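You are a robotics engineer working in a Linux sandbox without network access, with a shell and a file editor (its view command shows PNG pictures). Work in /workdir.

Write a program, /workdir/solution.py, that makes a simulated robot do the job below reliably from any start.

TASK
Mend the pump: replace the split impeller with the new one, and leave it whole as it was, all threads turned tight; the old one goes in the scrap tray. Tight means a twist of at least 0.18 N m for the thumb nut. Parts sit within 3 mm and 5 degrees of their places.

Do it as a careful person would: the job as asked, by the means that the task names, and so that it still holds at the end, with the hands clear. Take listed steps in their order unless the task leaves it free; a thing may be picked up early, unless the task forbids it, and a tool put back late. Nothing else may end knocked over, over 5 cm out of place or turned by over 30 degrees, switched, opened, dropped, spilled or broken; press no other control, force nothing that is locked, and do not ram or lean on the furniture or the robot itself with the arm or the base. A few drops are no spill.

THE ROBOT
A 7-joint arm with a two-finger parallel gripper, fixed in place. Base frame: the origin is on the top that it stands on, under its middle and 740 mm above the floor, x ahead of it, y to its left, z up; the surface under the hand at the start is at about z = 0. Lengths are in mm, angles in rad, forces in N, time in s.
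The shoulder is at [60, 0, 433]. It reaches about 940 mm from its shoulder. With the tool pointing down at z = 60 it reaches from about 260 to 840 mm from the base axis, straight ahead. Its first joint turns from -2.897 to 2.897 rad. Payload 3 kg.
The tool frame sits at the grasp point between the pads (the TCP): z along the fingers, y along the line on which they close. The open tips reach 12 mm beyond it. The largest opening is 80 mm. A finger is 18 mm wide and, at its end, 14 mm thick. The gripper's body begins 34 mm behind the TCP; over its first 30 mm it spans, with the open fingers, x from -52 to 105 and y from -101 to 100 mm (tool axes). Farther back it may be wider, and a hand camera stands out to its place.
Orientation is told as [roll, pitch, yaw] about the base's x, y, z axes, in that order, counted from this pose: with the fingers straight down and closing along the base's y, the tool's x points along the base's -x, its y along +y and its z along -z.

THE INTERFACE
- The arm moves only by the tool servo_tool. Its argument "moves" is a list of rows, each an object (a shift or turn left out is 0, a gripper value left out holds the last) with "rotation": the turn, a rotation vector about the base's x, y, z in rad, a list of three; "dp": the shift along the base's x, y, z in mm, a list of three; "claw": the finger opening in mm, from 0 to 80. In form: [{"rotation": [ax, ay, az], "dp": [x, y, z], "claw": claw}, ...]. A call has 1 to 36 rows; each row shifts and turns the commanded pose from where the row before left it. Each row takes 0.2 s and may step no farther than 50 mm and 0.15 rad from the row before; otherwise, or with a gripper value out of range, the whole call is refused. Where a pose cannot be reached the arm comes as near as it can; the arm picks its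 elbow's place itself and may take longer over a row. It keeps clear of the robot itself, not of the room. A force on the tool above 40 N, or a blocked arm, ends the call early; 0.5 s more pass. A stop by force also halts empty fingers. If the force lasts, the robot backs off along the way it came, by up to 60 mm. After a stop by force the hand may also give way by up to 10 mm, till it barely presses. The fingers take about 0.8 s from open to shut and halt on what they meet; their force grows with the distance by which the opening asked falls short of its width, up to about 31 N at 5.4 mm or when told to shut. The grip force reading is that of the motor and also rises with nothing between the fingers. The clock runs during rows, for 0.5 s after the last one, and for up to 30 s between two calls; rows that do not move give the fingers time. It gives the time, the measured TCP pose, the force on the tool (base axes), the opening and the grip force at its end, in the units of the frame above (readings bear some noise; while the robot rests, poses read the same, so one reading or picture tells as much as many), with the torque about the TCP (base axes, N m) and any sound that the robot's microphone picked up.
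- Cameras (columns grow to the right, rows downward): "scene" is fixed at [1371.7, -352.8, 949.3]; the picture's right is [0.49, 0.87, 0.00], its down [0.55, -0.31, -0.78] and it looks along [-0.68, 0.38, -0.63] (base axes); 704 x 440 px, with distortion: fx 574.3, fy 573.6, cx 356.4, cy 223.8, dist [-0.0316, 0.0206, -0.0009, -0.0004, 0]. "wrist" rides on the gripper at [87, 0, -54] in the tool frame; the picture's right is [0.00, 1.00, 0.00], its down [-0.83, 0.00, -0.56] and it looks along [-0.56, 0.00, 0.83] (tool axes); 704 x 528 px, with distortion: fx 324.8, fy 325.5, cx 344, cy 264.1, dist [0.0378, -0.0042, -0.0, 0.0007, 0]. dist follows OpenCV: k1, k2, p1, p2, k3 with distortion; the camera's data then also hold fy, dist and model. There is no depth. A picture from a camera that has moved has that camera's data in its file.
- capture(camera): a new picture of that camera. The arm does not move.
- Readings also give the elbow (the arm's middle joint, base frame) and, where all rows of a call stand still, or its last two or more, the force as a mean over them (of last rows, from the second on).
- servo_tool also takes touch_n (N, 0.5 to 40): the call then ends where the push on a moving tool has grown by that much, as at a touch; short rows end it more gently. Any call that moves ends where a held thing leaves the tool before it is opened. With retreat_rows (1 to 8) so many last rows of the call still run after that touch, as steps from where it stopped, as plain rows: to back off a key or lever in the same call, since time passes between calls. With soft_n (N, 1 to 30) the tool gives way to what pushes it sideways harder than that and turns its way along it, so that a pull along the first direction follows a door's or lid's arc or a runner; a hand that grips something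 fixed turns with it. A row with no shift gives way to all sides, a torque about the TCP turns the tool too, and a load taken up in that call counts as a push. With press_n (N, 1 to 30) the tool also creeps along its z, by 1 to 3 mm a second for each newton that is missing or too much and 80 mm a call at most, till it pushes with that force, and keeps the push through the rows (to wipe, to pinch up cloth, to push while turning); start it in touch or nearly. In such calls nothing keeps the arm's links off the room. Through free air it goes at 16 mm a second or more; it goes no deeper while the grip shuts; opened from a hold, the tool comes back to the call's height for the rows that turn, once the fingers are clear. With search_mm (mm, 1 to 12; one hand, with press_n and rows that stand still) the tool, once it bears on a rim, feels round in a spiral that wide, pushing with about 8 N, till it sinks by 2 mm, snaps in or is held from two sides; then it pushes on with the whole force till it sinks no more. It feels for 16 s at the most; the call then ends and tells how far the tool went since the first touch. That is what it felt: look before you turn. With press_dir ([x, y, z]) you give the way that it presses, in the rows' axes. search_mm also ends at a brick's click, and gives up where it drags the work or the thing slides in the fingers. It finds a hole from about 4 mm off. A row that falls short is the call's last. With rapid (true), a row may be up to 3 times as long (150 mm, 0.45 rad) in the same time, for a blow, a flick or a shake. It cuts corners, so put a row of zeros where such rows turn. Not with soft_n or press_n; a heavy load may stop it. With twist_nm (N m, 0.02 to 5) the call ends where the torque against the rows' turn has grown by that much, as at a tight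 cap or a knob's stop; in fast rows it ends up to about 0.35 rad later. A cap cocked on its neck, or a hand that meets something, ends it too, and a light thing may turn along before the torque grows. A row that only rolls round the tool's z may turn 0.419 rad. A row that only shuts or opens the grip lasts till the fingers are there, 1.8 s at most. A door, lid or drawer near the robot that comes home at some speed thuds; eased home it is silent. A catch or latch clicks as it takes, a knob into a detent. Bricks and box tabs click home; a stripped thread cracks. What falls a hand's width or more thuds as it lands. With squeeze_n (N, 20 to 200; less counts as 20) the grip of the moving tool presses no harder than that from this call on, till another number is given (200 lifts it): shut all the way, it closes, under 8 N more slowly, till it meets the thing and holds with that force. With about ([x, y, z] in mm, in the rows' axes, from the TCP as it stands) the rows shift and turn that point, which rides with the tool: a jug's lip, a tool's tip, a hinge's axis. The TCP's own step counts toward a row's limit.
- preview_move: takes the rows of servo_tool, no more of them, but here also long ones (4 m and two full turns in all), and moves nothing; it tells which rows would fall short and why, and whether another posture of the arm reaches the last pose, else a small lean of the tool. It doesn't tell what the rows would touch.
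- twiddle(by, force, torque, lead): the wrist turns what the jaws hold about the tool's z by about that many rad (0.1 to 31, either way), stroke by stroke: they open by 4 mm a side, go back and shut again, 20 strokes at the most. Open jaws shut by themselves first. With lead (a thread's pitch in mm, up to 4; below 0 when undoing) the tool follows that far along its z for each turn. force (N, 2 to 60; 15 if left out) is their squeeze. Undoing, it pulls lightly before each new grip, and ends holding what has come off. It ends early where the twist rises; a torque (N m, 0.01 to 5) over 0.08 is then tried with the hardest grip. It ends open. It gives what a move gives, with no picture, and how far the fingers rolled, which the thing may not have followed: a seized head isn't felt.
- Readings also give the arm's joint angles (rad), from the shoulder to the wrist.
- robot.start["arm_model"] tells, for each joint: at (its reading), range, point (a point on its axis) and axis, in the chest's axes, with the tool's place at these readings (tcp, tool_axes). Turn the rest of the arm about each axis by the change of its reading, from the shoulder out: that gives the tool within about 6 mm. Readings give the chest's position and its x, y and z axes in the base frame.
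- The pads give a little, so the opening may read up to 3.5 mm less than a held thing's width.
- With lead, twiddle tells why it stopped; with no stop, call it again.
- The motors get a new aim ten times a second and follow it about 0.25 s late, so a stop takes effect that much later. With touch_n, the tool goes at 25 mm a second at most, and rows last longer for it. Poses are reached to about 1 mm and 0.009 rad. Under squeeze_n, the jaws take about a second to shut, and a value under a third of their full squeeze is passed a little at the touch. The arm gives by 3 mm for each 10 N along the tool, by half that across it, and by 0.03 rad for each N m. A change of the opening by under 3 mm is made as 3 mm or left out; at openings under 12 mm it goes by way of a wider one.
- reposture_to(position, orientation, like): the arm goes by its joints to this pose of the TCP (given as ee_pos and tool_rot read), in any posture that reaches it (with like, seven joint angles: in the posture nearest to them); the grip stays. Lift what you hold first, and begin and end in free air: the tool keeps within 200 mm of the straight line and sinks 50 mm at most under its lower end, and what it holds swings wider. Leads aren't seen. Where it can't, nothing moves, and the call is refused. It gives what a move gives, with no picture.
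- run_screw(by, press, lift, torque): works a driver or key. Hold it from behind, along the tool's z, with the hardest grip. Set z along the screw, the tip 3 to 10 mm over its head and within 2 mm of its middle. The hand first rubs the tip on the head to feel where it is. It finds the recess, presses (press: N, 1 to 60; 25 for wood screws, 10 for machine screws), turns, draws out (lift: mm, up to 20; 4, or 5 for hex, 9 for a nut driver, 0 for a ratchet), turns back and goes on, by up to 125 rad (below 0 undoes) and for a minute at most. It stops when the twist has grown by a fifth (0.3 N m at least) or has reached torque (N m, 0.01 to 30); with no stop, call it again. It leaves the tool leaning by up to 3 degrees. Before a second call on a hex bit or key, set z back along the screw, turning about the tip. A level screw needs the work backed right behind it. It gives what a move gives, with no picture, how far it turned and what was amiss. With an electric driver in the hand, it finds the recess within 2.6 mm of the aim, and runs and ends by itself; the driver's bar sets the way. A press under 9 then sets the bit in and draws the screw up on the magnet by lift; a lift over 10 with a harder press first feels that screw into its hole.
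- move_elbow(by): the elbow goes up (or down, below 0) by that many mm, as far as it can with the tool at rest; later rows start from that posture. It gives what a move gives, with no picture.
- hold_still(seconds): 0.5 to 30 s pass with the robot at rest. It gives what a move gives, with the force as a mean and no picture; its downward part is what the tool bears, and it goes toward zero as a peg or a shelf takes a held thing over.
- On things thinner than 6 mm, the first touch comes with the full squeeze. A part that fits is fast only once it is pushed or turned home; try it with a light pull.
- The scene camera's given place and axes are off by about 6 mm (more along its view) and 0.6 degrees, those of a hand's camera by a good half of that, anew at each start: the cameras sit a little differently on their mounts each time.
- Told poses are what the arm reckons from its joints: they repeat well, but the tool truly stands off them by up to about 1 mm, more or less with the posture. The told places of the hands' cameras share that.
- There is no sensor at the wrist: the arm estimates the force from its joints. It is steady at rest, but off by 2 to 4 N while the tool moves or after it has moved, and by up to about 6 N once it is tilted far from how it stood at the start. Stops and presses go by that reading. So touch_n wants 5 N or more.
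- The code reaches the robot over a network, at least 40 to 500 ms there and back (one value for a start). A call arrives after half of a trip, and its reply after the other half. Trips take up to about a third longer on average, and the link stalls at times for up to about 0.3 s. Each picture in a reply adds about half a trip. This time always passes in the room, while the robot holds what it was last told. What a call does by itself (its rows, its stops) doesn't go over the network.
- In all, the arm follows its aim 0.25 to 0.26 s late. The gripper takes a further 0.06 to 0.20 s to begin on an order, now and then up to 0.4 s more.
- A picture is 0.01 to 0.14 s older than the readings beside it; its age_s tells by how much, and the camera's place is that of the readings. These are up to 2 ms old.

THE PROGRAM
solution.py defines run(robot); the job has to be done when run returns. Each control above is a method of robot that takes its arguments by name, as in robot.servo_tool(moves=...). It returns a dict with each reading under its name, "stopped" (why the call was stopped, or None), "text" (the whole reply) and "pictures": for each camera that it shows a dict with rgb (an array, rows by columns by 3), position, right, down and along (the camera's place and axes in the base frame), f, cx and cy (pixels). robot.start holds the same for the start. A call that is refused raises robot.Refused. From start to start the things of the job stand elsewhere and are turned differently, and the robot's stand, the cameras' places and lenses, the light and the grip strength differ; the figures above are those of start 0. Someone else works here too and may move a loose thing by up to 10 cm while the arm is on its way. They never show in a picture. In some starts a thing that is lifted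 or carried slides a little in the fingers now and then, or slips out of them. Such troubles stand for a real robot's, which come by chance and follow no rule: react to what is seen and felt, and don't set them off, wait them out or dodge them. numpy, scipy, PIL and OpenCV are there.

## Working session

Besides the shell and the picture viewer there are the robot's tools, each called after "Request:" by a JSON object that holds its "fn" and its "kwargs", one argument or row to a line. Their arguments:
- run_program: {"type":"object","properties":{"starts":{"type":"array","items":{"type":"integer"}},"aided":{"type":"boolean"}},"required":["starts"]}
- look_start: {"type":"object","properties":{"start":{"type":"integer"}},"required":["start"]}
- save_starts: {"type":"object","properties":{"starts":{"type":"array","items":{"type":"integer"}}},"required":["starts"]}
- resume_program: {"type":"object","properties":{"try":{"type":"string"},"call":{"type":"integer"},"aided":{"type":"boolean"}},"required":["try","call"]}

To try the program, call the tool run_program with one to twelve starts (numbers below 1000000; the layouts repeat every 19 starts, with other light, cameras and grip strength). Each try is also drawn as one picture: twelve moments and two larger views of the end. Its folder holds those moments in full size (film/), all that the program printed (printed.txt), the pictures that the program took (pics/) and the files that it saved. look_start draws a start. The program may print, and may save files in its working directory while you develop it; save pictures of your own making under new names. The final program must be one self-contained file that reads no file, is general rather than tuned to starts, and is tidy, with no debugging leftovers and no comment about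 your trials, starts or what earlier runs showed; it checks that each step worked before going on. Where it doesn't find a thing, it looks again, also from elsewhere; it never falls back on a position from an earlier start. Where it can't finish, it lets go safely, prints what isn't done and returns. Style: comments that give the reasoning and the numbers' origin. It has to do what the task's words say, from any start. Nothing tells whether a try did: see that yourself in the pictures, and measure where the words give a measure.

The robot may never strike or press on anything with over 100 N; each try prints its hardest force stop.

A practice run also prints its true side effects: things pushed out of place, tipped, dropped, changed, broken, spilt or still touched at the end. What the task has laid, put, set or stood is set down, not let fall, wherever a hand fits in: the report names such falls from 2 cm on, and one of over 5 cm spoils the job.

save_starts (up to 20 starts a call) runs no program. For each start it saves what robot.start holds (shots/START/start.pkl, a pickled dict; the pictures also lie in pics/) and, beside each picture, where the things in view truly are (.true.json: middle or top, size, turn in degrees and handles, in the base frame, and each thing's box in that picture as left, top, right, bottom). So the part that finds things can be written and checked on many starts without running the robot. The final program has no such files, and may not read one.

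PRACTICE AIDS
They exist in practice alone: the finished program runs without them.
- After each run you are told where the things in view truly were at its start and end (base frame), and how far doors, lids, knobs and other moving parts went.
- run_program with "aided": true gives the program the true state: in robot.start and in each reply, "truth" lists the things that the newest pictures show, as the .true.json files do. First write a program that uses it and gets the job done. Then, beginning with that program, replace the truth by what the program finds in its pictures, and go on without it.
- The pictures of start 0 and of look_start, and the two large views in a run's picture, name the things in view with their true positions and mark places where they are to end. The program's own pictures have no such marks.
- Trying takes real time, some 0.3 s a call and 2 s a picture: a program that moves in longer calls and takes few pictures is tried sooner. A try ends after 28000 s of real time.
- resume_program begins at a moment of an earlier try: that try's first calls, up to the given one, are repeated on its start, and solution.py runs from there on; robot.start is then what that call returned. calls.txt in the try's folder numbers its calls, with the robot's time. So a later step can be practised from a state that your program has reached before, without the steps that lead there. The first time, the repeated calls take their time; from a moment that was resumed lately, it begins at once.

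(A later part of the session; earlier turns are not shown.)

Request:
{"fn": "run_program", "kwargs": {
  "starts": [3,4,5,6],
  "aided": true
}}

```text
start 3: the program ran to its end; ended at 786 s after 352 calls; force stops 0; side effects: none; picture: runs/022_start3/film.png
truly, at the start (base frame, mm): new impeller middle [82.0, 553.0, 11.0], turned -170.0 degrees; pump chamber middle [150.0, 496.0, 83.0], turned 45.0 degrees; inlet cover middle [145.0, 491.0, 106.0], turned 45.0 degrees; thumb nut middle [145.0, 531.0, 118.0], turned 45.0 degrees; thumb nut middle [145.0, 451.0, 118.0], turned 45.0 degrees; split impeller middle [145.0, 491.0, 84.0], turned 45.0 degrees; scrap tray top [221.0, 657.0, 4.0], turned 91.0 degrees; purple cotton reel middle [449.0, 442.0, 28.0], turned 44.0 degrees; scrap tray middle [221.0, 657.0, 15.0], turned 91.0 degrees
truly, at the end (base frame, mm): new impeller middle [145.0, 491.0, 84.0], turned 164.0 degrees; pump chamber middle [149.0, 496.0, 83.0], turned 45.0 degrees; inlet cover middle [144.0, 492.0, 106.0], turned 45.0 degrees; thumb nut middle [145.0, 531.0, 118.0], turned -62.0 degrees; thumb nut middle [145.0, 451.0, 118.0], turned 93.0 degrees; split impeller middle [219.0, 661.0, 15.0], turned 40.0 degrees; scrap tray top [221.0, 657.0, 4.0], turned 91.0 degrees; scrap tray middle [221.0, 657.0, 15.0], turned 91.0 degrees; pump leaflet middle [-9.0, 741.0, 133.0], turned 53.0 degrees; purple cotton reel middle [449.0, 442.0, 28.0], turned 44.0 degrees
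The pump is mended.

start 4: the program ran to its end; ended at 1344 s after 655 calls; force stops 1, the hardest at 40 N; side effects: none; picture: runs/022_start4/film.png
truly, at the start (base frame, mm): new impeller middle [255.0, 562.0, 11.0], turned -81.0 degrees; pump chamber middle [185.0, 461.0, 83.0], turned 45.0 degrees; inlet cover middle [180.0, 456.0, 106.0], turned 45.0 degrees; thumb nut middle [180.0, 496.0, 118.0], turned 45.0 degrees; thumb nut middle [180.0, 416.0, 118.0], turned 45.0 degrees; scrap tray top [373.0, 506.0, 4.0], turned 91.0 degrees; purple cotton reel middle [484.0, 407.0, 28.0], turned 44.0 degrees; green cotton reel middle [286.0, 96.0, 28.0], turned 42.0 degrees
truly, at the end (base frame, mm): new impeller middle [180.0, 456.0, 84.0], turned -74.0 degrees; pump chamber middle [185.0, 461.0, 83.0], turned 45.0 degrees; inlet cover middle [180.0, 457.0, 106.0], turned 45.0 degrees; thumb nut middle [180.0, 496.0, 118.0], turned 95.0 degrees; thumb nut middle [180.0, 416.0, 118.0], turned 28.0 degrees; split impeller middle [376.0, 509.0, 15.0], turned 19.0 degrees; scrap tray top [373.0, 506.0, 4.0], turned 91.0 degrees; pump leaflet middle [75.0, 655.0, 133.0], turned 60.0 degrees; scrap tray middle [373.0, 506.0, 15.0], turned 91.0 degrees; purple cotton reel middle [484.0, 407.0, 28.0], turned 44.0 degrees
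! screw_on the thumb nut does not get tight
! stroke the hand was stopped in turning (stopped in row 5: the force on the tool pa
The pump is mended.

start 5: the program ran to its end; ended at 727 s after 328 calls; force stops 0; side effects: none; picture: runs/022_start5/film.png
truly, at the start (base frame, mm): new impeller middle [456.0, 304.0, 11.0], turned -102.0 degrees; pump chamber middle [362.0, 426.0, 83.0], turned 45.0 degrees; inlet cover middle [357.0, 421.0, 106.0], turned 45.0 degrees; thumb nut middle [357.0, 461.0, 118.0], turned 45.0 degrees; thumb nut middle [357.0, 381.0, 118.0], turned 45.0 degrees; split impeller middle [357.0, 421.0, 84.0], turned 45.0 degrees; scrap tray top [619.0, 549.0, 4.0], turned -124.0 degrees; pump leaflet middle [139.0, 503.0, 133.0], turned 57.0 degrees; green cotton reel middle [463.0, 60.0, 28.0], turned 42.0 degrees; purple cotton reel middle [661.0, 371.0, 28.0], turned 44.0 degrees
truly, at the end (base frame, mm): new impeller middle [357.0, 420.0, 84.0], turned -135.0 degrees; pump chamber middle [362.0, 426.0, 83.0], turned 45.0 degrees; inlet cover middle [357.0, 421.0, 106.0], turned 45.0 degrees; thumb nut middle [357.0, 461.0, 118.0], turned 2.0 degrees; thumb nut middle [357.0, 381.0, 118.0], turned -42.0 degrees; split impeller middle [611.0, 536.0, 15.0], turned 0.0 degrees; scrap tray top [619.0, 549.0, 4.0], turned -124.0 degrees; pump leaflet middle [139.0, 503.0, 133.0], turned 57.0 degrees; purple cotton reel middle [661.0, 371.0, 28.0], turned 44.0 degrees; scrap tray middle [619.0, 549.0, 15.0], turned -124.0 degrees
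The pump is mended.

start 6: the program ran to its end; ended at 1006 s after 485 calls; force stops 1, the hardest at 40 N; side effects: none; picture: runs/022_start6/film.png
truly, at the start (base frame, mm): new impeller middle [787.0, 40.0, 11.0], turned 151.0 degrees; pump chamber middle [557.0, 145.0, 83.0], turned 0.0 degrees; inlet cover middle [550.0, 145.0, 106.0], turned 0.0 degrees; thumb nut middle [578.0, 173.0, 118.0], turned 0.0 degrees; thumb nut middle [522.0, 116.0, 118.0], turned 0.0 degrees; scrap tray top [719.0, 212.0, 4.0], turned 110.0 degrees; green cotton reel middle [370.0, -185.0, 28.0], turned -3.0 degrees
truly, at the end (base frame, mm): new impeller middle [550.0, 144.0, 84.0], turned 120.0 degrees; pump chamber middle [557.0, 144.0, 83.0], turned 0.0 degrees; inlet cover middle [550.0, 144.0, 106.0], turned 0.0 degrees; thumb nut middle [578.0, 173.0, 118.0], turned -82.0 degrees; thumb nut middle [522.0, 116.0, 118.0], turned 127.0 degrees; split impeller middle [721.0, 213.0, 15.0], turned -40.0 degrees; scrap tray top [719.0, 212.0, 4.0], turned 110.0 degrees; scrap tray middle [719.0, 212.0, 15.0], turned 110.0 degrees; pump leaflet middle [640.0, 438.0, 133.0], turned 5.0 degrees; purple cotton reel middle [730.0, -105.0, 28.0], turned -1.0 degrees
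! stroke the hand was stopped in turning (stopped in row 10: the force on the tool p
! reach the fingers did not get round the thumb nut
The pump is mended.
```

```bash
cd /workdir; grep -n "TROUBLE\|twist_taken\|screw_on\|unscrew(" runs/022_start4/log.txt | cut -c1-200 | head -80
```

```text
27:  unscrew(thumb nut) call 16 t 35.3
102:  unscrew(thumb nut) call 59 t 147.4
430:  screw_on(thumb nut) call 221 t 441.8
485:    twist_taken() -> -0.10
495:    twist_taken() -> 0.23
505:    twist_taken() -> 0.21
515:    twist_taken() -> 0.19
525:    twist_taken() -> 0.16
535:    twist_taken() -> 0.11
545:    twist_taken() -> 0.13
555:    twist_taken() -> 0.12
565:    twist_taken() -> 0.07
575:    twist_taken() -> 0.12
585:    twist_taken() -> 0.07
595:    twist_taken() -> 0.09
596:    !! TROUBLE the thumb nut does not get tight
615:  unscrew(thumb nut) call 354 t 679.9
675:  screw_on(thumb nut) call 394 t 793.3
729:    twist_taken() -> -0.08
739:    twist_taken() -> 0.18
749:    twist_taken() -> 0.23
759:    twist_taken() -> 0.18
769:    twist_taken() -> 0.09
779:    twist_taken() -> 0.11
789:    twist_taken() -> 0.07
799:    twist_taken() -> 0.09
802:      !! TROUBLE the hand was stopped in turning (stopped in row 5: the force on the tool passed its limit at 40 N (the readings are from after the stop); the commanded pose is now the measured on
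821:  unscrew(thumb nut) call 496 t 985.8
879:  screw_on(thumb nut) call 535 t 1090.2
934:    twist_taken() -> -0.05
944:    twist_taken() -> 0.23
954:    twist_taken() -> 0.29
983:  screw_on(thumb nut) call 602 t 1220.3
1036:    twist_taken() -> -0.09
1046:    twist_taken() -> 0.32
```

```bash
cd /workdir && grep -n "TROUBLE\|twist_taken\|screw_on\|unscrew(" runs/022_start6/log.txt | cut -c1-200 | head -80; cat runs/022_start4/printed.txt; ls runs/022_start4 | grep -v pkl
```

```text
27:  unscrew(thumb nut) call 16 t 34.5
100:  unscrew(thumb nut) call 57 t 143.2
447:  screw_on(thumb nut) call 214 t 428.8
502:    twist_taken() -> -0.04
512:    twist_taken() -> 0.20
522:    twist_taken() -> 0.07
532:    twist_taken() -> 0.12
542:    twist_taken() -> 0.10
552:    twist_taken() -> 0.01
562:    twist_taken() -> 0.03
572:    twist_taken() -> 0.10
575:      !! TROUBLE the hand was stopped in turning (stopped in row 10: the force on the tool passed its limit at 40 N (the readings are from after the stop); the commanded pose is now the measured o
600:  unscrew(thumb nut) call 317 t 627.4
652:  screw_on(thumb nut) call 351 t 728.5
705:    twist_taken() -> -0.10
715:    twist_taken() -> 0.27
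744:      !! TROUBLE the fingers did not get round the thumb nut
779:  screw_on(thumb nut) call 426 t 879.9
843:    twist_taken() -> -0.07
853:    twist_taken() -> 0.34
! screw_on the thumb nut does not get tight
! stroke the hand was stopped in turning (stopped in row 5: the force on the tool pa
The pump is mended.
calls.txt
film
film.png
log.txt
pics
printed.txt
solution.py
```

```bash
cd /workdir && sed -n 430,612p runs/022_start4/log.txt | sed 's/^ *//' | cut -c1-200
```

```text
screw_on(thumb nut) call 221 t 441.8
swing(thumb nut) -> (-0.82,2.39)
offer(thumb nut, [ 28.3  28.3 102. ] yaw 107.6 tilt 0.0) call 221 t 441.8
carry(thumb nut, [180.1 496.8 102.2] yaw 153.1 tilt 0.0, 24.50) call 221 t 441.8
>222  26 [-100.5  136.7  116.7]  -> [179.2, 496.5, 155.0] [0.005, 0.005, -2.56] w 24.9 F [0.6, -0.7, 0.5] Mz -0.04 q3 0.382 q7 -2.073
LOOK 43 (call 223) T: thumb nut [180.0, 496.0] z [126.0, 158.0] yaw -24.0 tilt 0
~fit 0.87 moved [ 0.2  0.1 -0.5] [-0.2  0.3  0. ]
match(thumb nut) -> [179.9 496.7 125.7] yaw 153.4 tilt 0.4
~fit 0.89 moved [-0.1 -0.   0. ] [-0.  0.  0.]
IN HAND [ 0.7  0.1 29.3] change [0.3 0.  0.4] [-0. -0. -0.]
~fit 0.81 moved [ 0.6 -0.  -0.3] [-0.   0.   0.1]
>224  3 [ 0.6  0.  -7.3]  -> [180.7, 497.1, 148.3] [0.005, 0.002, -2.569] w 24.9 F [-1.0, -1.2, -0.4] Mz -0.03 q3 0.351 q7 -2.077
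>225  3 [-0.9 -0.6 -0.6]  -> [179.7, 496.7, 147.1] [-0.003, 0.003, -2.561] w 24.9 F [0.2, -0.8, 0.1] Mz -0.22 q3 0.353 q7 -2.084
>226  3 [ 0.1 -0.2  0.6]  -> [179.9, 495.7, 148.1] [0.005, 0.002, -2.56] w 24.9 F [0.4, -0.7, 0.4] Mz -0.13 q3 0.354 q7 -2.082
>227  7 [ -0.1   0.8 -12.9] {'touch_n': 12} -> [180.0, 496.4, 137.0] [0.007, 0.01, -2.569] w 24.9 F [0.6, 0.2, 0.8] Mz -0.03 q3 0.325 q7 -2.047 ## stopped in row 7: the force on the tool changed by as
>228  23 [0. 0. 0.] {'press_n': 7, 'about': [np.float64(0.7756491437547481), np.float64(0.2819322302660794), np.float64(0.24110103203994981)]} -> [180.6, 496.9, 136.4] [0.007, 0.01, 0.522] w 24.9 F [-
>229  10 [ 0.  -0.1  1. ]  -> [181.3, 497.3, 135.0] [-0.002, -0.003, -2.555] w 42.8 F [0.5, 0.5, 0.0] Mz -0.22 q3 0.41 q7 -2.023
>230  10 [-0.7 -0.5  1.9]  -> [180.0, 496.5, 137.2] [0.002, 0.003, 0.801] w 24.9 F [-2.1, -2.7, 3.2] Mz -0.15 q3 -0.133 q7 0.396
stroke(thumb nut) -> -0.46
>231  10 [ 0.6  0.3 -0.3]  -> [181.2, 497.3, 136.5] [0.0, -0.004, -2.553] w 42.8 F [1.1, 0.5, 0.1] Mz -0.1 q3 0.414 q7 -2.025
>232  10 [-0.6 -0.5 -0. ]  -> [180.6, 497.3, 135.6] [0.002, 0.004, 0.8] w 24.9 F [-4.3, 3.4, 0.3] Mz -0.1 q3 -0.115 q7 0.412
stroke(thumb nut) -> -0.46
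>233  10 [ 0.  -0.5  0.9]  -> [180.3, 496.0, 136.6] [0.0, -0.002, -2.55] w 42.8 F [0.8, 0.0, 0.4] Mz -0.03 q3 0.445 q7 -1.997
>234  10 [ 0.3  0.8 -0.6]  -> [179.8, 496.4, 135.8] [-0.002, 0.001, 0.805] w 24.9 F [-2.5, -1.6, 0.5] Mz 0.04 q3 -0.12 q7 0.415
stroke(thumb nut) -> -0.46
>235  10 [0.8 0.4 0.2]  -> [181.5, 496.4, 136.1] [-0.003, 0.0, -2.553] w 42.8 F [-0.4, -0.7, 0.8] Mz -0.06 q3 0.431 q7 -2.002
>236  10 [-0.9  0.4 -0.5]  -> [179.8, 496.4, 135.3] [-0.004, 0.002, 0.805] w 24.9 F [-0.7, -5.7, 1.7] Mz 0.05 q3 -0.108 q7 0.431
stroke(thumb nut) -> -0.46
>237  10 [0.8 0.4 0.3]  -> [181.4, 498.2, 135.6] [0.007, -0.002, -2.553] w 42.8 F [1.0, -0.6, -0.4] Mz -0.12 q3 0.461 q7 -1.974
>238  10 [-0.8 -1.4 -0.5]  -> [180.4, 496.9, 134.9] [-0.003, -0.004, 0.808] w 24.9 F [-1.6, 4.6, 1.0] Mz -0.16 q3 -0.098 q7 0.442
stroke(thumb nut) -> -0.46
>239  10 [ 0.2 -0.1  0.2]  -> [180.8, 496.4, 134.9] [0.005, 0.007, -2.553] w 42.8 F [0.1, 0.8, 0.5] Mz -0.14 q3 0.456 q7 -1.957
>240  10 [-0.2  0.4 -0.3]  -> [179.9, 496.5, 134.5] [-0.005, -0.005, 0.803] w 24.9 F [-4.3, -1.9, 1.3] Mz -0.18 q3 -0.105 q7 0.445
stroke(thumb nut) -> -0.46
>241  10 [0.7 0.3 0.1]  -> [181.6, 497.4, 134.2] [0.005, 0.005, -2.552] w 42.8 F [2.4, 0.8, 0.3] Mz -0.29 q3 0.459 q7 -1.96
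>242  10 [-1.  -0.6 -0. ]  -> [180.1, 496.8, 133.8] [-0.005, -0.005, 0.806] w 24.9 F [-0.6, 0.7, 0.4] Mz -0.23 q3 -0.091 q7 0.456
stroke(thumb nut) -> -0.46
>243  10 [0.5 0.  0.4]  -> [180.8, 497.0, 134.5] [-0.003, 0.005, -2.55] w 42.8 F [0.4, -0.7, 0.3] Mz -0.31 q3 0.438 q7 -1.981
>244  10 [-0.2 -0.2 -0.8]  -> [180.2, 496.9, 133.6] [0.003, -0.007, 0.799] w 24.9 F [-2.5, 2.6, 1.8] Mz -0.05 q3 -0.089 q7 0.447
stroke(thumb nut) -> -0.46
>245  10 [ 0.4 -0.1  0.1]  -> [180.6, 496.4, 133.4] [0.002, 0.007, -2.553] w 42.8 F [-0.3, 0.7, -0.7] Mz -0.15 q3 0.459 q7 -1.951
>246  10 [ 0.   0.4 -0.2]  -> [179.9, 496.6, 132.9] [-0.002, -0.005, 0.805] w 24.9 F [-0.9, -1.2, 0.4] Mz -0.3 q3 -0.094 q7 0.443
stroke(thumb nut) -> -0.46
>247  10 [0.7 0.2 0.3]  -> [182.0, 497.0, 133.1] [0.002, 0.003, -2.555] w 42.8 F [0.8, 0.1, 0.0] Mz -0.04 q3 0.447 q7 -1.967
>248  10 [-1.4 -0.2 -0.3]  -> [180.2, 496.6, 132.3] [0.0, -0.002, 0.81] w 24.9 F [0.4, -1.4, 0.0] Mz 0.0 q3 -0.077 q7 0.447
stroke(thumb nut) -> -0.46
>249  10 [0.4 0.2 0.5]  -> [180.7, 496.7, 132.7] [0.002, 0.002, -2.557] w 42.8 F [1.1, 1.4, 0.1] Mz -0.2 q3 0.45 q7 -1.963
>250  10 [-0.1  0.1 -0.4]  -> [179.9, 496.3, 132.3] [-0.007, -0.002, 0.808] w 24.9 F [-2.2, -1.6, -0.3] Mz -0.08 q3 -0.094 q7 0.449
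stroke(thumb nut) -> -0.46
>251  1 [0. 0. 0.]  -> [179.8, 496.3, 132.3] [-0.007, -0.002, 0.756] w 24.9 F [-2.5, -1.9, 1.0] Mz -0.26 q3 -0.103 q7 0.492
>252  1 [0. 0. 0.]  -> [179.8, 496.4, 132.3] [-0.007, -0.003, 0.708] w 24.9 F [-3.2, -1.8, 0.1] Mz 0.03 q3 -0.113 q7 0.532
>253  1 [0. 0. 0.]  -> [179.8, 496.4, 132.3] [-0.007, -0.004, 0.66] w 24.9 F [-3.2, -2.3, -0.1] Mz -0.17 q3 -0.122 q7 0.574
>254  1 [0. 0. 0.]  -> [179.8, 496.4, 132.3] [-0.007, -0.005, 0.611] w 24.9 F [-3.4, -1.6, 0.7] Mz -0.3 q3 -0.131 q7 0.614
>255  1 [0. 0. 0.]  -> [179.8, 496.4, 132.2] [-0.007, 0.002, 0.559] w 24.9 F [-3.7, -1.1, -0.3] Mz 0.07 q3 -0.136 q7 0.653
>256  1 [0. 0. 0.]  -> [179.8, 496.4, 132.2] [-0.007, 0.002, 0.505] w 24.9 F [-3.1, -1.3, 0.1] Mz 0.04 q3 -0.145 q7 0.698
twist_taken() -> -0.10
>257  11 [0.8 0.4 0.1]  -> [181.8, 497.6, 132.2] [0.0, 0.0, -2.552] w 42.8 F [-0.2, 0.2, 0.5] Mz -0.04 q3 0.456 q7 -1.97
>258  10 [-1.2 -0.8 -0.3]  -> [180.1, 496.9, 131.8] [0.004, -0.004, 0.817] w 24.9 F [1.2, 0.4, 0.8] Mz 0.27 q3 -0.07 q7 0.442
stroke(thumb nut) -> -0.46
>259  1 [0. 0. 0.]  -> [180.2, 496.9, 131.8] [0.002, -0.003, 0.773] w 24.9 F [-0.5, -0.3, 2.2] Mz 0.22 q3 -0.079 q7 0.48
>260  1 [0. 0. 0.]  -> [180.3, 497.0, 131.8] [0.002, -0.003, 0.721] w 24.9 F [-1.1, -3.3, 6.7] Mz 0.24 q3 -0.089 q7 0.524
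>261  1 [0. 0. 0.]  -> [180.3, 497.1, 131.8] [0.002, -0.004, 0.672] w 24.9 F [0.9, -2.9, 5.0] Mz 0.24 q3 -0.098 q7 0.564
>262  1 [0. 0. 0.]  -> [180.4, 497.1, 131.8] [0.0, -0.003, 0.623] w 24.9 F [-0.6, -2.1, 5.8] Mz 0.15 q3 -0.106 q7 0.606
>263  1 [0. 0. 0.]  -> [180.5, 497.1, 131.8] [0.0, -0.003, 0.576] w 24.9 F [-1.4, -2.5, 6.0] Mz 0.27 q3 -0.115 q7 0.644
>264  1 [0. 0. 0.]  -> [180.4, 497.1, 131.7] [0.0, -0.005, 0.528] w 24.9 F [2.5, 4.9, -2.2] Mz 0.26 q3 -0.145 q7 0.663
twist_taken() -> 0.23
>265  10 [ 0.2 -0.3  0.2]  -> [180.4, 496.5, 131.7] [0.004, 0.0, -2.575] w 42.8 F [0.7, -0.1, 0.1] Mz -0.2 q3 0.45 q7 -1.944
>266  10 [ 0.2  0.3 -0.3]  -> [180.3, 497.1, 131.3] [-0.002, 0.0, 0.817] w 24.9 F [0.3, 5.4, -3.1] Mz 0.06 q3 -0.073 q7 0.445
stroke(thumb nut) -> -0.46
>267  1 [0. 0. 0.]  -> [180.2, 496.9, 131.3] [-0.002, -0.002, 0.768] w 24.9 F [-1.5, 6.9, -2.4] Mz 0.3 q3 -0.082 q7 0.487
>268  1 [0. 0. 0.]  -> [180.1, 496.8, 131.3] [0.0, 0.003, 0.717] w 24.9 F [-2.1, -4.1, 9.4] Mz 0.3 q3 -0.086 q7 0.522
>269  1 [0. 0. 0.]  -> [180.0, 496.7, 131.3] [0.0, 0.002, 0.67] w 24.9 F [0.4, 6.6, -2.1] Mz 0.37 q3 -0.096 q7 0.564
>270  1 [0. 0. 0.]  -> [180.1, 496.9, 131.3] [0.0, 0.002, 0.619] w 24.6 F [-3.8, -6.4, 12.3] Mz 0.16 q3 -0.103 q7 0.604
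>271  1 [0. 0. 0.]  -> [180.1, 496.6, 131.0] [0.0, 0.002, 0.567] w 24.9 F [0.7, 4.4, -1.3] Mz 0.09 q3 -0.113 q7 0.648
>272  1 [0. 0. 0.]  -> [180.0, 496.6, 131.0] [0.0, 0.0, 0.518] w 24.9 F [-3.0, 0.1, 7.5] Mz 0.07 q3 -0.124 q7 0.689
twist_taken() -> 0.21
>273  11 [0.6 0.2 0.4]  -> [181.6, 496.7, 131.6] [-0.002, 0.007, -2.56] w 42.8 F [0.0, -0.2, 0.3] Mz -0.23 q3 0.473 q7 -1.932
>274  10 [-1.   0.1 -0.7]  -> [180.9, 497.5, 131.1] [0.0, -0.009, 0.808] w 24.6 F [1.8, 6.1, -3.4] Mz -0.03 q3 -0.059 q7 0.475
stroke(thumb nut) -> -0.46
>275  1 [0. 0. 0.]  -> [180.8, 497.4, 131.1] [0.0, -0.004, 0.754] w 24.9 F [-1.3, -3.0, 8.2] Mz 0.01 q3 -0.066 q7 0.515
>276  1 [0. 0. 0.]  -> [180.8, 497.3, 131.1] [-0.002, -0.007, 0.712] w 24.9 F [-1.0, -4.2, 7.7] Mz 0.23 q3 -0.077 q7 0.555
>277  1 [0. 0. 0.]  -> [180.8, 497.3, 131.1] [-0.003, -0.009, 0.667] w 24.9 F [0.4, -2.4, 7.1] Mz 0.16 q3 -0.089 q7 0.595
>278  1 [0. 0. 0.]  -> [180.8, 497.3, 131.1] [-0.004, -0.006, 0.616] w 24.9 F [2.0, 4.0, -2.7] Mz 0.33 q3 -0.115 q7 0.613
>279  1 [0. 0. 0.]  -> [180.8, 497.2, 131.1] [0.0, -0.005, 0.567] w 24.6 F [2.0, 3.0, -2.3] Mz 0.15 q3 -0.12 q7 0.651
>280  1 [0. 0. 0.]  -> [180.8, 497.2, 131.0] [0.0, -0.005, 0.512] w 24.9 F [-2.2, -4.0, 8.6] Mz 0.29 q3 -0.129 q7 0.695
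twist_taken() -> 0.19
>281  11 [-0.2 -0.4  0.4]  -> [180.5, 495.8, 130.9] [0.0, 0.004, -2.559] w 42.8 F [0.2, -0.9, 0.2] Mz -0.08 q3 0.475 q7 -1.932
>282  10 [0.1 1.  0. ]  -> [181.0, 497.8, 130.6] [0.0, -0.007, 0.808] w 24.9 F [0.9, -3.6, 6.6] Mz 0.25 q3 -0.063 q7 0.468
stroke(thumb nut) -> -0.46
>283  1 [0. 0. 0.]  -> [180.8, 497.7, 130.6] [0.0, -0.002, 0.755] w 24.9 F [0.0, -3.8, 7.1] Mz 0.21 q3 -0.068 q7 0.508
>284  1 [0. 0. 0.]  -> [180.8, 497.6, 130.6] [0.0, -0.005, 0.707] w 24.9 F [-0.9, -3.3, 6.9] Mz 0.14 q3 -0.08 q7 0.552
>285  1 [0. 0. 0.]  -> [180.7, 497.5, 130.7] [-0.002, -0.007, 0.66] w 24.9 F [0.1, -3.2, 6.7] Mz 0.02 q3 -0.093 q7 0.593
>286  1 [0. 0. 0.]  -> [180.7, 497.4, 130.6] [-0.002, -0.007, 0.616] w 24.9 F [1.1, -3.1, 6.8] Mz 0.16 q3 -0.098 q7 0.628
>287  1 [0. 0. 0.]  -> [180.6, 497.3, 130.6] [0.0, -0.002, 0.564] w 24.6 F [0.5, -5.5, 8.0] Mz 0.29 q3 -0.103 q7 0.665
>288  1 [0. 0. 0.]  -> [180.7, 497.0, 130.7] [0.0, -0.004, 0.517] w 24.9 F [-1.7, -4.4, 8.0] Mz 0.16 q3 -0.112 q7 0.707
twist_taken() -> 0.16
>289  11 [-0.1 -0.2  0.7]  -> [179.7, 497.3, 131.3] [0.0, 0.001, -2.565] w 42.8 F [-0.4, 1.6, -0.4] Mz -0.26 q3 0.494 q7 -1.911
>290  10 [ 0.9 -0.5 -0.4]  -> [180.7, 497.2, 131.1] [0.002, -0.004, 0.811] w 24.9 F [-4.8, -0.1, 8.0] Mz -0.01 q3 -0.035 q7 0.487
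stroke(thumb nut) -> -0.46
>291  1 [0. 0. 0.]  -> [180.6, 497.2, 131.1] [0.0, -0.007, 0.758] w 24.6 F [-3.4, -2.9, 10.2] Mz -0.1 q3 -0.07 q7 0.511
>292  1 [0. 0. 0.]  -> [180.7, 497.2, 131.1] [0.0, -0.005, 0.71] w 24.9 F [-5.0, -1.8, 8.3] Mz 0.01 q3 -0.077 q7 0.55
>293  1 [0. 0. 0.]  -> [180.6, 497.1, 131.1] [0.001, -0.003, 0.665] w 24.9 F [-1.6, 7.3, -3.5] Mz 0.21 q3 -0.082 q7 0.585
>294  1 [0. 0. 0.]  -> [180.6, 497.1, 131.1] [0.0, -0.007, 0.618] w 24.9 F [-4.6, -0.4, 8.1] Mz 0.15 q3 -0.094 q7 0.628
>295  1 [0. 0. 0.]  -> [180.6, 497.0, 131.1] [0.002, -0.005, 0.567] w 24.9 F [-4.5, -1.0, 7.8] Mz 0.19 q3 -0.101 q7 0.667
>296  1 [0. 0. 0.]  -> [180.7, 497.1, 131.1] [0.0, -0.005, 0.517] w 24.6 F [-4.0, -3.9, 8.3] Mz 0.21 q3 -0.112 q7 0.712
twist_taken() -> 0.11
>297  11 [-0.1 -0.3  0.3]  -> [180.4, 496.0, 130.4] [0.0, 0.005, -2.562] w 42.6 F [1.4, -0.2, -0.3] Mz -0.01 q3 0.489 q7 -1.909
>298  10 [0.2 0.8 0.5]  -> [180.9, 497.7, 131.4] [0.002, -0.002, 0.808] w 24.9 F [-3.5, -4.0, 8.4] Mz 0.1 q3 -0.047 q7 0.475
stroke(thumb nut) -> -0.46
>299  1 [0. 0. 0.]  -> [181.0, 497.7, 131.4] [0.0, -0.003, 0.759] w 24.6 F [-4.7, -5.3, 12.1] Mz 0.03 q3 -0.058 q7 0.517
>300  1 [0. 0. 0.]  -> [181.1, 497.7, 131.4] [-0.002, -0.005, 0.707] w 24.9 F [-2.5, -5.3, 9.2] Mz -0.05 q3 -0.07 q7 0.562
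>301  1 [0. 0. 0.]  -> [181.2, 497.7, 131.4] [-0.002, -0.002, 0.66] w 24.9 F [1.2, 4.6, -2.2] Mz 0.07 q3 -0.077 q7 0.6
>302  1 [0. 0. 0.]  -> [181.3, 497.7, 131.4] [-0.002, -0.002, 0.615] w 24.9 F [1.1, 4.0, -2.7] Mz 0.01 q3 -0.086 q7 0.639
>303  1 [0. 0. 0.]  -> [181.3, 497.7, 131.4] [-0.003, -0.004, 0.564] w 24.9 F [4.2, 4.0, -3.9] Mz 0.22 q3 -0.098 q7 0.682
>304  1 [0. 0. 0.]  -> [181.3, 497.5, 131.4] [0.0, 0.002, 0.515] w 24.6 F [1.9, 5.0, -5.2] Mz 0.48 q3 -0.098 q7 0.714
twist_taken() -> 0.13
>305  11 [-0.7 -0.7  0. ]  -> [180.7, 497.0, 130.9] [0.003, -0.002, -2.564] w 42.6 F [1.0, -0.2, -0.6] Mz -0.02 q3 0.508 q7 -1.911
>306  10 [-0.1 -0.2  0. ]  -> [179.9, 496.5, 131.2] [0.0, -0.004, 0.813] w 24.9 F [0.9, 6.1, -4.7] Mz 0.0 q3 -0.045 q7 0.478
stroke(thumb nut) -> -0.46
>307  1 [0. 0. 0.]  -> [179.9, 496.5, 131.2] [0.0, -0.003, 0.756] w 24.6 F [0.0, 5.9, -4.4] Mz 0.18 q3 -0.056 q7 0.525
>308  1 [0. 0. 0.]  -> [179.8, 496.5, 131.2] [0.0, -0.005, 0.709] w 24.6 F [-3.1, -3.7, 9.8] Mz 0.04 q3 -0.065 q7 0.564
>309  1 [0. 0. 0.]  -> [179.8, 496.5, 131.3] [-0.002, -0.005, 0.661] w 24.9 F [-3.3, -4.1, 8.9] Mz -0.01 q3 -0.077 q7 0.607
>310  1 [0. 0. 0.]  -> [179.8, 496.6, 131.3] [-0.002, 0.002, 0.611] w 24.9 F [1.0, 3.5, -2.4] Mz 0.05 q3 -0.079 q7 0.641
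>311  1 [0. 0. 0.]  -> [179.9, 496.7, 131.3] [-0.002, 0.002, 0.567] w 24.9 F [-0.4, 4.2, -2.9] Mz 0.25 q3 -0.087 q7 0.679
>312  1 [0. 0. 0.]  -> [179.9, 496.7, 131.3] [-0.002, 0.002, 0.52] w 24.6 F [-3.2, -5.2, 8.6] Mz 0.23 q3 -0.096 q7 0.717
twist_taken() -> 0.12
>313  10 [0.7 0.1 0.1]  -> [180.4, 495.9, 130.6] [0.003, 0.002, -2.569] w 42.6 F [-0.6, -0.5, 0.4] Mz -0.05 q3 0.503 q7 -1.901
>314  10 [0.2 0.9 0.3]  -> [180.9, 497.3, 130.6] [-0.003, -0.007, 0.814] w 24.9 F [0.5, 4.3, -3.4] Mz 0.08 q3 -0.03 q7 0.508
stroke(thumb nut) -> -0.46
>315  1 [0. 0. 0.]  -> [180.9, 497.2, 130.6] [-0.004, -0.007, 0.761] w 24.9 F [-2.6, -4.6, 9.5] Mz 0.1 q3 -0.04 q7 0.55
>316  1 [0. 0. 0.]  -> [180.9, 497.1, 130.6] [-0.002, -0.006, 0.712] w 24.6 F [2.1, 3.3, -3.3] Mz -0.06 q3 -0.045 q7 0.586
>317  1 [0. 0. 0.]  -> [181.0, 497.2, 130.6] [-0.002, -0.005, 0.663] w 24.9 F [-5.4, -4.6, 7.0] Mz -0.08 q3 -0.052 q7 0.627
>318  1 [0. 0. 0.]  -> [181.1, 497.3, 130.6] [-0.002, -0.005, 0.614] w 24.9 F [-2.3, -3.3, 6.2] Mz 0.05 q3 -0.063 q7 0.668
>319  1 [0. 0. 0.]  -> [181.2, 497.3, 130.6] [-0.003, -0.007, 0.566] w 24.9 F [1.7, 3.4, -2.7] Mz 0.06 q3 -0.073 q7 0.709
>320  1 [0. 0. 0.]  -> [181.3, 497.3, 130.6] [-0.003, -0.007, 0.524] w 24.9 F [1.7, 3.6, -4.4] Mz 0.33 q3 -0.082 q7 0.745
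twist_taken() -> 0.07
>321  10 [-0.7 -0.5  0.8]  -> [180.0, 496.8, 131.8] [0.0, 0.005, -2.571] w 42.8 F [0.8, 1.2, -0.4] Mz -0.04 q3 0.497 q7 -1.899
>322  10 [ 0.6  0.  -0.9]  -> [180.5, 497.0, 131.1] [0.0, -0.005, 0.818] w 24.9 F [-3.1, -2.1, 7.6] Mz 0.33 q3 -0.026 q7 0.494
stroke(thumb nut) -> -0.46
>323  1 [0. 0. 0.]  -> [180.6, 497.1, 131.1] [0.0, -0.007, 0.763] w 24.9 F [-3.3, -1.8, 8.7] Mz 0.12 q3 -0.038 q7 0.541
>324  1 [0. 0. 0.]  -> [180.6, 497.0, 131.1] [0.0, -0.004, 0.714] w 24.6 F [-4.5, 0.4, 8.0] Mz 0.1 q3 -0.044 q7 0.579
>325  1 [0. 0. 0.]  -> [180.5, 497.0, 131.1] [0.0, -0.007, 0.663] w 24.9 F [-4.8, -1.7, 10.1] Mz 0.08 q3 -0.056 q7 0.623
>326  1 [0. 0. 0.]  -> [180.5, 496.9, 131.1] [0.002, -0.004, 0.612] w 24.9 F [-0.2, 7.6, -4.4] Mz 0.03 q3 -0.061 q7 0.66
>327  1 [0. 0. 0.]  -> [180.6, 497.0, 131.1] [0.0, -0.006, 0.566] w 24.9 F [-2.8, -3.5, 7.6] Mz 0.14 q3 -0.094 q7 0.677
>328  1 [0. 0. 0.]  -> [180.7, 497.0, 131.1] [-0.001, -0.005, 0.515] w 24.9 F [-4.6, -5.5, 12.0] Mz 0.27 q3 -0.106 q7 0.721
twist_taken() -> 0.12
>329  11 [-0.1 -0.2  0.3]  -> [180.8, 496.3, 130.5] [0.003, 0.007, -2.56] w 42.8 F [0.7, 0.7, 0.4] Mz -0.06 q3 0.496 q7 -1.902
>330  10 [-0.2  0.5  0.4]  -> [180.8, 497.5, 131.5] [-0.002, -0.005, 0.815] w 24.9 F [2.1, 5.1, -5.6] Mz 0.06 q3 -0.051 q7 0.48
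stroke(thumb nut) -> -0.46
>331  1 [0. 0. 0.]  -> [180.8, 497.4, 131.6] [0.0, -0.005, 0.761] w 24.9 F [-1.0, 0.4, 0.6] Mz 0.19 q3 -0.056 q7 0.52
>332  1 [0. 0. 0.]  -> [180.9, 497.5, 131.5] [0.0, -0.005, 0.71] w 24.9 F [-2.0, -6.1, 12.5] Mz 0.2 q3 -0.066 q7 0.564
>333  1 [0. 0. 0.]  -> [181.0, 497.5, 131.5] [0.0, -0.005, 0.66] w 24.6 F [-1.9, -3.9, 7.5] Mz -0.09 q3 -0.075 q7 0.604
>334  1 [0. 0. 0.]  -> [181.1, 497.5, 131.4] [-0.002, -0.007, 0.609] w 24.9 F [-5.5, -11.9, 20.6] Mz -0.08 q3 -0.087 q7 0.649
>335  1 [0. 0. 0.]  -> [181.2, 497.5, 131.4] [-0.002, -0.007, 0.567] w 24.9 F [3.6, 1.3, -1.8] Mz -0.09 q3 -0.096 q7 0.684
>336  1 [0. 0. 0.]  -> [181.3, 497.5, 131.3] [-0.003, -0.009, 0.515] w 24.9 F [4.1, 4.6, -1.7] Mz 0.26 q3 -0.108 q7 0.731
twist_taken() -> 0.07
>337  11 [-0.7 -0.7  0.1]  -> [179.7, 496.5, 130.8] [0.004, 0.007, -2.564] w 42.8 F [0.3, 0.7, -1.5] Mz -0.07 q3 0.497 q7 -1.895
>338  10 [0.9 0.3 0.1]  -> [180.6, 497.3, 131.0] [-0.002, -0.002, 0.815] w 24.9 F [-3.4, -4.0, 9.0] Mz 0.12 q3 -0.026 q7 0.497
stroke(thumb nut) -> -0.46
>339  1 [0. 0. 0.]  -> [180.5, 497.3, 130.9] [0.0, -0.003, 0.764] w 24.9 F [-5.2, -1.3, 8.9] Mz 0.08 q3 -0.061 q7 0.51
>340  1 [0. 0. 0.]  -> [180.6, 497.2, 130.8] [0.0, -0.007, 0.712] w 24.9 F [0.6, 8.1, -5.9] Mz 0.04 q3 -0.073 q7 0.555
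>341  1 [0. 0. 0.]  -> [180.5, 497.2, 130.8] [0.0, -0.011, 0.663] w 24.6 F [-4.3, 3.4, 3.1] Mz 0.14 q3 -0.084 q7 0.597
>342  1 [0. 0. 0.]  -> [180.5, 497.1, 130.8] [0.0, -0.007, 0.613] w 24.9 F [-3.1, -0.5, 8.3] Mz -0.2 q3 -0.093 q7 0.637
>343  1 [0. 0. 0.]  -> [180.5, 497.1, 130.7] [0.0, -0.002, 0.564] w 24.9 F [-3.6, -2.0, 10.9] Mz 0.3 q3 -0.096 q7 0.672
>344  1 [0. 0. 0.]  -> [180.6, 497.1, 130.7] [0.0, -0.004, 0.515] w 24.9 F [-4.6, -0.1, 9.6] Mz 0.15 q3 -0.106 q7 0.714
twist_taken() -> 0.09
!! TROUBLE the thumb nut does not get tight
back_off(thumb nut) call 344 t 658.4
>345  1 [0. 0. 0.]  -> [180.8, 497.1, 130.5] [0.0, -0.005, 0.511] w 42.8 F [0.0, 0.7, 0.3] Mz -0.03 q3 -0.108 q7 0.717
>346  10 [ 0.   0.  49.5] {'touch_n': 20} -> [180.8, 497.1, 180.6] [0.0, -0.005, 0.513] w 42.8 F [0.8, 0.7, -0.6] Mz -0.21 q3 -0.136 q7 0.747
search(thumb nut) call 346 t 662.9
>347  12 [-1.2 -0.4 -0.6]  -> [179.6, 495.9, 180.4] [-0.001, 0.004, -0.22] w 42.8 F [0.5, -1.0, 0.2] Mz 0.01 q3 -0.25 q7 1.4
LOOK 44 (call 348) T: thumb nut [180.0, 496.0] z [102.0, 134.0] yaw -93.0 tilt 0
>349  18 [ 0.   0.8 -0.4]  -> [179.7, 497.5, 180.2] [0.0, -0.004, 1.337] w 42.8 F [-0.7, -0.2, 0.8] Mz -0.15 q3 0.03 q7 0.017
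LOOK 45 (call 350) T: thumb nut [180.0, 496.0] z [102.0, 134.0] yaw -93.0 tilt 0
>351  18 [-0.1 -0.8 -0.2]  -> [180.0, 496.0, 179.7] [-0.005, 0.003, 2.897] w 42.8 F [0.5, 0.4, -0.1] Mz -0.09 q3 0.305 q7 -1.374
LOOK 46 (call 352) T: thumb nut [180.0, 496.0] z [102.0, 134.0] yaw -93.0 tilt 0
>353  18 [-0.4  0.7  0.3]  -> [179.3, 497.5, 180.1] [0.007, 0.0, -1.845] w 42.8 F [1.4, 0.9, 0.2] Mz -0.16 q3 0.588 q7 -2.73
LOOK 47 (call 354) T: thumb nut [180.0, 496.0] z [102.0, 134.0] yaw -93.0 tilt 0
SPOT thumb nut views 4 fallen True -> True [180.3 496.6 101.4] yaw 90.6 tilt 0.0 cpu 3.3 | T [180.0, 496.0, 118.0] yaw -93.0 tilt 0 | T [209.0, 295.0, 16.0] yaw -58.0 tilt 0
~fit 0.82 moved [0.5 2.6 0.3] [ 0. -0. -0.]
match(split impeller) -> [376.6 511.8   3.6] yaw 19.6 tilt 0.0
~fit 0.83 moved [0.3 2.  0.1] [-0.   0.  -0.1]
```

```bash
cd /workdir && grep -h "twist_taken" runs/022_start3/log.txt runs/022_start5/log.txt; sed -n 1,12p runs/022_start4/calls.txt | cut -c1-200; sed -n 248,262p runs/022_start4/calls.txt | cut -c1-200; sed -n 700,790p runs/022_start6/log.txt | sed 's/^ *//' | cut -c1-180 | sed -n 14,80p
```

```text
    twist_taken() -> -0.06
    twist_taken() -> 0.39
    twist_taken() -> -0.04
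    twist_taken() -> 0.38
    twist_taken() -> 0.08
    twist_taken() -> 0.50
    twist_taken() -> 0.10
    twist_taken() -> 0.60
1 4.4 s servo_tool
2 4.5 s capture
3 8.8 s servo_tool
4 8.9 s capture
5 13.2 s servo_tool
6 13.3 s capture
7 17.7 s servo_tool
8 17.8 s capture
9 22.0 s servo_tool
10 22.1 s capture
11 26.4 s servo_tool
12 26.6 s capture
248 521.5 s servo_tool
249 524.6 s servo_tool
250 527.4 s servo_tool
251 528.2 s servo_tool
252 529.0 s servo_tool
253 529.8 s servo_tool
254 530.7 s servo_tool
255 531.5 s servo_tool
256 532.3 s servo_tool
257 535.3 s servo_tool
258 538.4 s servo_tool
259 539.2 s servo_tool
260 540.0 s servo_tool
261 540.8 s servo_tool
262 541.6 s servo_tool
>391  1 [0. 0. 0.]  -> [577.4, 173.7, 132.2] [0.002, 0.002, -0.433] w 24.6 F [3.7, 0.0, 1.8] Mz 0.28 q3 -0.295 q7 0.483
>392  1 [0. 0. 0.]  -> [577.3, 173.8, 132.2] [0.002, 0.0, -0.48] w 24.6 F [7.1, 1.3, 0.0] Mz 0.29 q3 -0.302 q7 0.522
twist_taken() -> 0.27
>393  1 [0. 0. 0.]  -> [577.2, 173.2, 132.1] [0.002, 0.0, -0.491] w 42.5 F [1.9, -2.0, 0.9] Mz -0.12 q3 -0.304 q7 0.531
>394  4 [ 0.  0. 45.]  -> [576.9, 173.3, 176.7] [0.002, 0.0, -0.491] w 42.5 F [0.4, -2.1, -0.6] Mz -0.07 q3 -0.363 q7 0.579
LOOK 51 (call 395) T: thumb nut [578.0, 173.0] z [102.0, 134.0] yaw -82.0 tilt 0
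check_home(thumb nut, [ 28.3  28.3 102. ] yaw 44.3 tilt 0.0, (.)) call 395 t 828.3
~fit 0.73 moved [ 0.3 -0.2 -0.2] [-0.  -0.   0.1]
~fit 0.72 moved [ 0.2  0.4 -0.8] [-0.1  0.1 -0. ]
match(thumb nut) -> [577.6 172.8 101.6] yaw 44.8 tilt 0.2
put_on(thumb nut) call 395 t 828.3
pick(thumb nut, ()) call 395 t 828.3
reach(thumb nut, .) call 395 t 828.3
choose_grasp(thumb nut) -> [ 0.   0.  29.5] yaw -60.0 tilt 180.0 w 26
>396  1 [0. 0. 0.]  -> [577.0, 173.3, 176.6] [0.002, 0.0, -0.491] w 42.5 F [0.5, -2.1, -0.7] Mz -0.08 q3 -0.363 q7 0.578
>397  14 [-193.1  -29.9 -102. ]  -> [384.1, 143.6, 74.9] [-0.003, 0.005, -0.351] w 42.5 F [1.0, -2.2, 1.3] Mz -0.08 q3 0.091 q7 0.298
LOOK 52 (call 398) T: thumb nut [386.0, 145.0] z [0.0, 32.0] yaw -132.0 tilt 0
~fit 0.81 moved [ 0.9  1.3 -0. ] [-0. -0. -0.]
match(thumb nut) -> [384.8 144.7   0. ] yaw -140.0 tilt 0.0
>399  3 [  0.7   1.1 -15.4]  -> [384.5, 144.1, 59.2] [0.004, -0.005, -0.351] w 42.5 F [0.4, -0.6, 0.8] Mz -0.07 q3 0.14 q7 0.291
>400  3 [0.3 0.6 0.3]  -> [385.4, 145.3, 59.4] [-0.002, 0.005, -0.351] w 42.5 F [0.6, -2.5, 1.3] Mz -0.04 q3 0.12 q7 0.293
>401  3 [-0.6 -0.6  0.1]  -> [384.9, 144.5, 59.8] [-0.005, -0.003, -0.342] w 42.5 F [0.5, -0.5, 1.4] Mz -0.09 q3 0.117 q7 0.29
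>402  8 [ -0.1   0.2 -30.3] {'touch_n': 12} -> [384.9, 144.2, 29.1] [0.005, 0.004, -0.351] w 42.5 F [1.6, -0.2, 1.5] Mz -0.14 q3 0.175 q7 0.286
LOOK 53 (call 403) T: thumb nut [386.0, 145.0] z [0.0, 32.0] yaw -132.0 tilt 0
~fit 0.82 moved [0.3 0.1 0.1] [-0. -0. -0.]
~fit 0.51 moved [-1.4 -0.6  0. ] [ 0.   0.  -0.1]
~fit 0.82 moved [4.3 0.1 0.1] [-0. -0. -0.]
~fit 0.30 moved [ 1.4 -2.5  0. ] [-0.  -0.  -0.4]
~fit 0.44 moved [ 0.8  3.5 -0. ] [0.  0.  0.2]
match(thumb nut) -> None
SPOT thumb nut views 1 fallen False -> False  cpu 0.1 | T [578.0, 173.0, 118.0] yaw -82.0 tilt 0 | T [386.0, 145.0, 16.0] yaw -132.0 tilt 0
!! TROUBLE the fingers did not get round the thumb nut
back_off(thumb nut) call 403 t 839.0
>404  1 [0. 0. 0.]  -> [385.0, 144.2, 29.3] [0.005, 0.004, -0.351] w 42.5 F [1.5, -0.1, 1.4] Mz -0.15 q3 0.175 q7 0.286
>405  14 [ 0.  0. 70.] {'touch_n': 20} -> [384.3, 144.7, 99.6] [0.005, 0.004, -0.351] w 42.5 F [0.5, -2.2, -1.8] Mz 0.03 q3 0.023 q7 0.246
search(thumb nut) call 405 t 843.6
>406  14 [ 0.5 -0.  80.4]  -> [385.1, 144.2, 179.7] [0.001, -0.002, -1.134] w 42.5 F [1.5, -0.6, 0.0] Mz -0.03 q3 -0.609 q7 1.412
LOOK 54 (call 407) T: thumb nut [386.0, 145.0] z [0.0, 32.0] yaw -132.0 tilt 0
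>408  18 [-0.3  0.5  0.3]  -> [385.5, 144.1, 180.4] [0.0, 0.001, 0.417] w 42.5 F [0.9, -1.2, 0.9] Mz -0.1 q3 -0.401 q7 -0.082
LOOK 55 (call 409) T: thumb nut [386.0, 145.0] z [0.0, 32.0] yaw -132.0 tilt 0
>410  18 [-0.7  0.6 -0.4]  -> [384.4, 144.3, 180.2] [-0.002, -0.003, 1.995] w 42.5 F [1.6, 0.3, -0.5] Mz -0.03 q3 -0.208 q7 -1.634
LOOK 56 (call 411) T: thumb nut [386.0, 145.0] z [0.0, 32.0] yaw -132.0 tilt 0
>412  18 [ 0.4  0.4 -0.2]  -> [384.1, 144.7, 179.9] [0.004, 0.002, -2.763] w 42.5 F [1.0, -1.2, 0.5] Mz -0.08 q3 -0.044 q7 -3.094
LOOK 57 (call 413) T: thumb nut [386.0, 145.0] z [0.0, 32.0] yaw -132.0 tilt 0
SPOT thumb nut views 4 fallen True -> True [384.7 144.5  -0.3] yaw 0.0 tilt 0.0 cpu 3.1 | T [578.0, 173.0, 118.0] yaw -82.0 tilt 0 | T [386.0, 145.0, 16.0] yaw -132.0 tilt 0
put_on(thumb nut) call 413 t 860.6
pick(thumb nut, ()) call 413 t 860.6
reach(thumb nut, .) call 413 t 860.6
choose_grasp(thumb nut) -> [ 0.   0.  29.5] yaw 30.0 tilt 180.0 w 26
>414  1 [0. 0. 0.]  -> [384.1, 144.7, 179.9] [0.004, 0.002, -2.763] w 42.5 F [1.0, -1.3, 0.5] Mz -0.07 q3 -0.044 q7 -3.094
>415  10 [   0.6   -0.2 -105.7]  -> [384.6, 144.2, 74.0] [-0.002, -0.001, -2.615] w 42.5 F [1.8, -2.2, 2.0] Mz -0.01 q3 0.014 q7 -3.29
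LOOK 58 (call 416) T: thumb nut [386.0, 145.0] z [0.0, 32.0] yaw -132.0 tilt 0
~fit 0.84 moved [-0.6  0.4  0. ] [-0.  0. -0.]
match(thumb nut) -> [384.1 144.9  -0.3] yaw 0.0 tilt 0.0
>417  3 [ -0.5   0.7 -14.8]  -> [384.0, 145.1, 59.8] [-0.002, -0.002, -2.623] w 42.5 F [3.4, -2.4, 1.2] Mz 0.0 q3 0.016 q7 -3.278
>418  3 [ 0.1 -0.2 -0.6]  -> [384.2, 144.9, 58.3] [0.005, 0.001, -2.615] w 42.5 F [1.0, -1.7, 1.2] Mz -0.1 q3 0.003 q7 -3.279
>419  3 [-0.1  0.   0.9]  -> [384.2, 144.7, 59.3] [-0.001, -0.001, -2.614] w 42.5 F [0.8, -1.8, -1.1] Mz -0.12 q3 0.014 q7 -3.283
>420  8 [ -0.1   0.2 -30.1] {'touch_n': 12} -> [384.3, 145.1, 28.7] [-0.001, -0.002, -2.623] w 42.5 F [1.5, -1.5, 3.0] Mz -0.08 q3 0.012 q7 -3.266
LOOK 59 (call 421) T: thumb nut [386.0, 145.0] z [0.0, 32.0] yaw -132.0 tilt 0
~fit 0.64 moved [-0.  -0.3  0. ] [-0.  0. -0.]
match(thumb nut) -> [384.1 144.6  -0.3] yaw -0.0 tilt 0.0
>422  3 [-0.2 -0.5  0.5]  -> [383.7, 144.0, 29.7] [-0.005, 0.002, -2.618] w 42.5 F [0.8, -1.5, 0.4] Mz -0.05 q3 0.016 q7 -3.271
>423  3 [ 0.4  0.6 -0.5]  -> [384.0, 145.0, 29.7] [0.003, 0.007, -2.618] w 42.5 F [1.1, -0.5, 1.2] Mz -0.03 q3 0.005 q7 -3.266
>424  3 [ 0.1 -0.4 -0.5]  -> [385.0, 144.4, 28.4] [-0.002, -0.005, -2.618] w 42.5 F [1.6, -2.3, -0.1] Mz -0.18 q3 0.007 q7 -3.267
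>425  1 [0. 0. 0.]  -> [384.6, 144.6, 28.4] [-0.002, -0.005, -2.618] w 24.6 F [1.4, -1.9, -0.2] Mz -0.15 q3 0.007 q7 -3.267
>426  3 [ 0.  0. 10.] {'touch_n': 16} -> [384.5, 144.6, 38.2] [0.0, -0.005, -2.618] w 24.6 F [1.3, -2.7, -1.0] Mz -0.19 q3 0.005 q7 -3.262
screw_on(thumb nut) call 426 t 879.9
```

```bash
cd /workdir && for r in runs/019_start*; do echo $r $(grep -B1 "stroke(thumb nut) -> -" $r/log.txt | grep -o "Mz [-0-9.]*" | cut -d' ' -f2 | tr '\n' ' '); done; grep -n "def screw_on" -A32 src_v1/60_job.py
```

```text
runs/019_start1
runs/019_start10
runs/019_start11
runs/019_start12
runs/019_start2
runs/019_start3
runs/019_start4
runs/019_start5
runs/019_start6
runs/019_start7
runs/019_start8
runs/019_start9
240:    def screw_on(self, nut):
241-        arm = self.arm
242-        end, start = self.swing(nut)
243-        seat = inverse(self.pump) @ self.hand_at_nut(nut, 0, start) @ self.in_hand
244-        seat = nut.seat @ upright(yaw=yaw_of(inverse(nut.seat) @ seat))
245-        self.offer(nut, seat)
246-        lift = THREAD_TURNS * PITCH
247-        arm.feel(raised(self.pump @ seat, lift - 2) @ inverse(self.in_hand), stride=2)
248-        arm.roll(end - stance(arm.tool)[3], press_n=7)
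249-        nut.pose, nut.on_pump, self.held = arm.tool @ self.in_hand, True, None
250-        for _ in range(30):
251-            turned, stopped = self.stroke(nut, max(lift, 0), start, end, twist_nm=0.3)
252-            lift += turned * PITCH / (2 * np.pi)
253-            if lift < -1.5 or stopped and lift < 1:
254-                break
255-        for _ in range(2):
256-            self.stroke(nut, 0, start, start - 1.2, step=0.08, twist_nm=0.3)
257-        nut.pose = self.pump @ nut.seat
258-        arm.grip(nut.opening)
259-        arm.follow([raised(arm.tool, HOVER)])
260-        view = self.look()
261-        self.refit_pump(view)
262-        self.match(nut, view, [nut.pose], (0.3, 0.3, 3, 0.01, 0.01, 0.01))
263-
264-    def take_off(self, part):
265-        if part.on_pump:
266-            self.unscrew(part) if part in self.nuts else self.take(part, [])
267-        if self.held is part:
268-            self.park(part)
269-
270-    def throw_out(self, part):
271-        if self.held is not part:
272-            self.take(part, [upright(*self.tray.pose[:2, 3], TRAY_FLOOR, yaw) for yaw in np.arange(0, 360, 30) * DEG])
```

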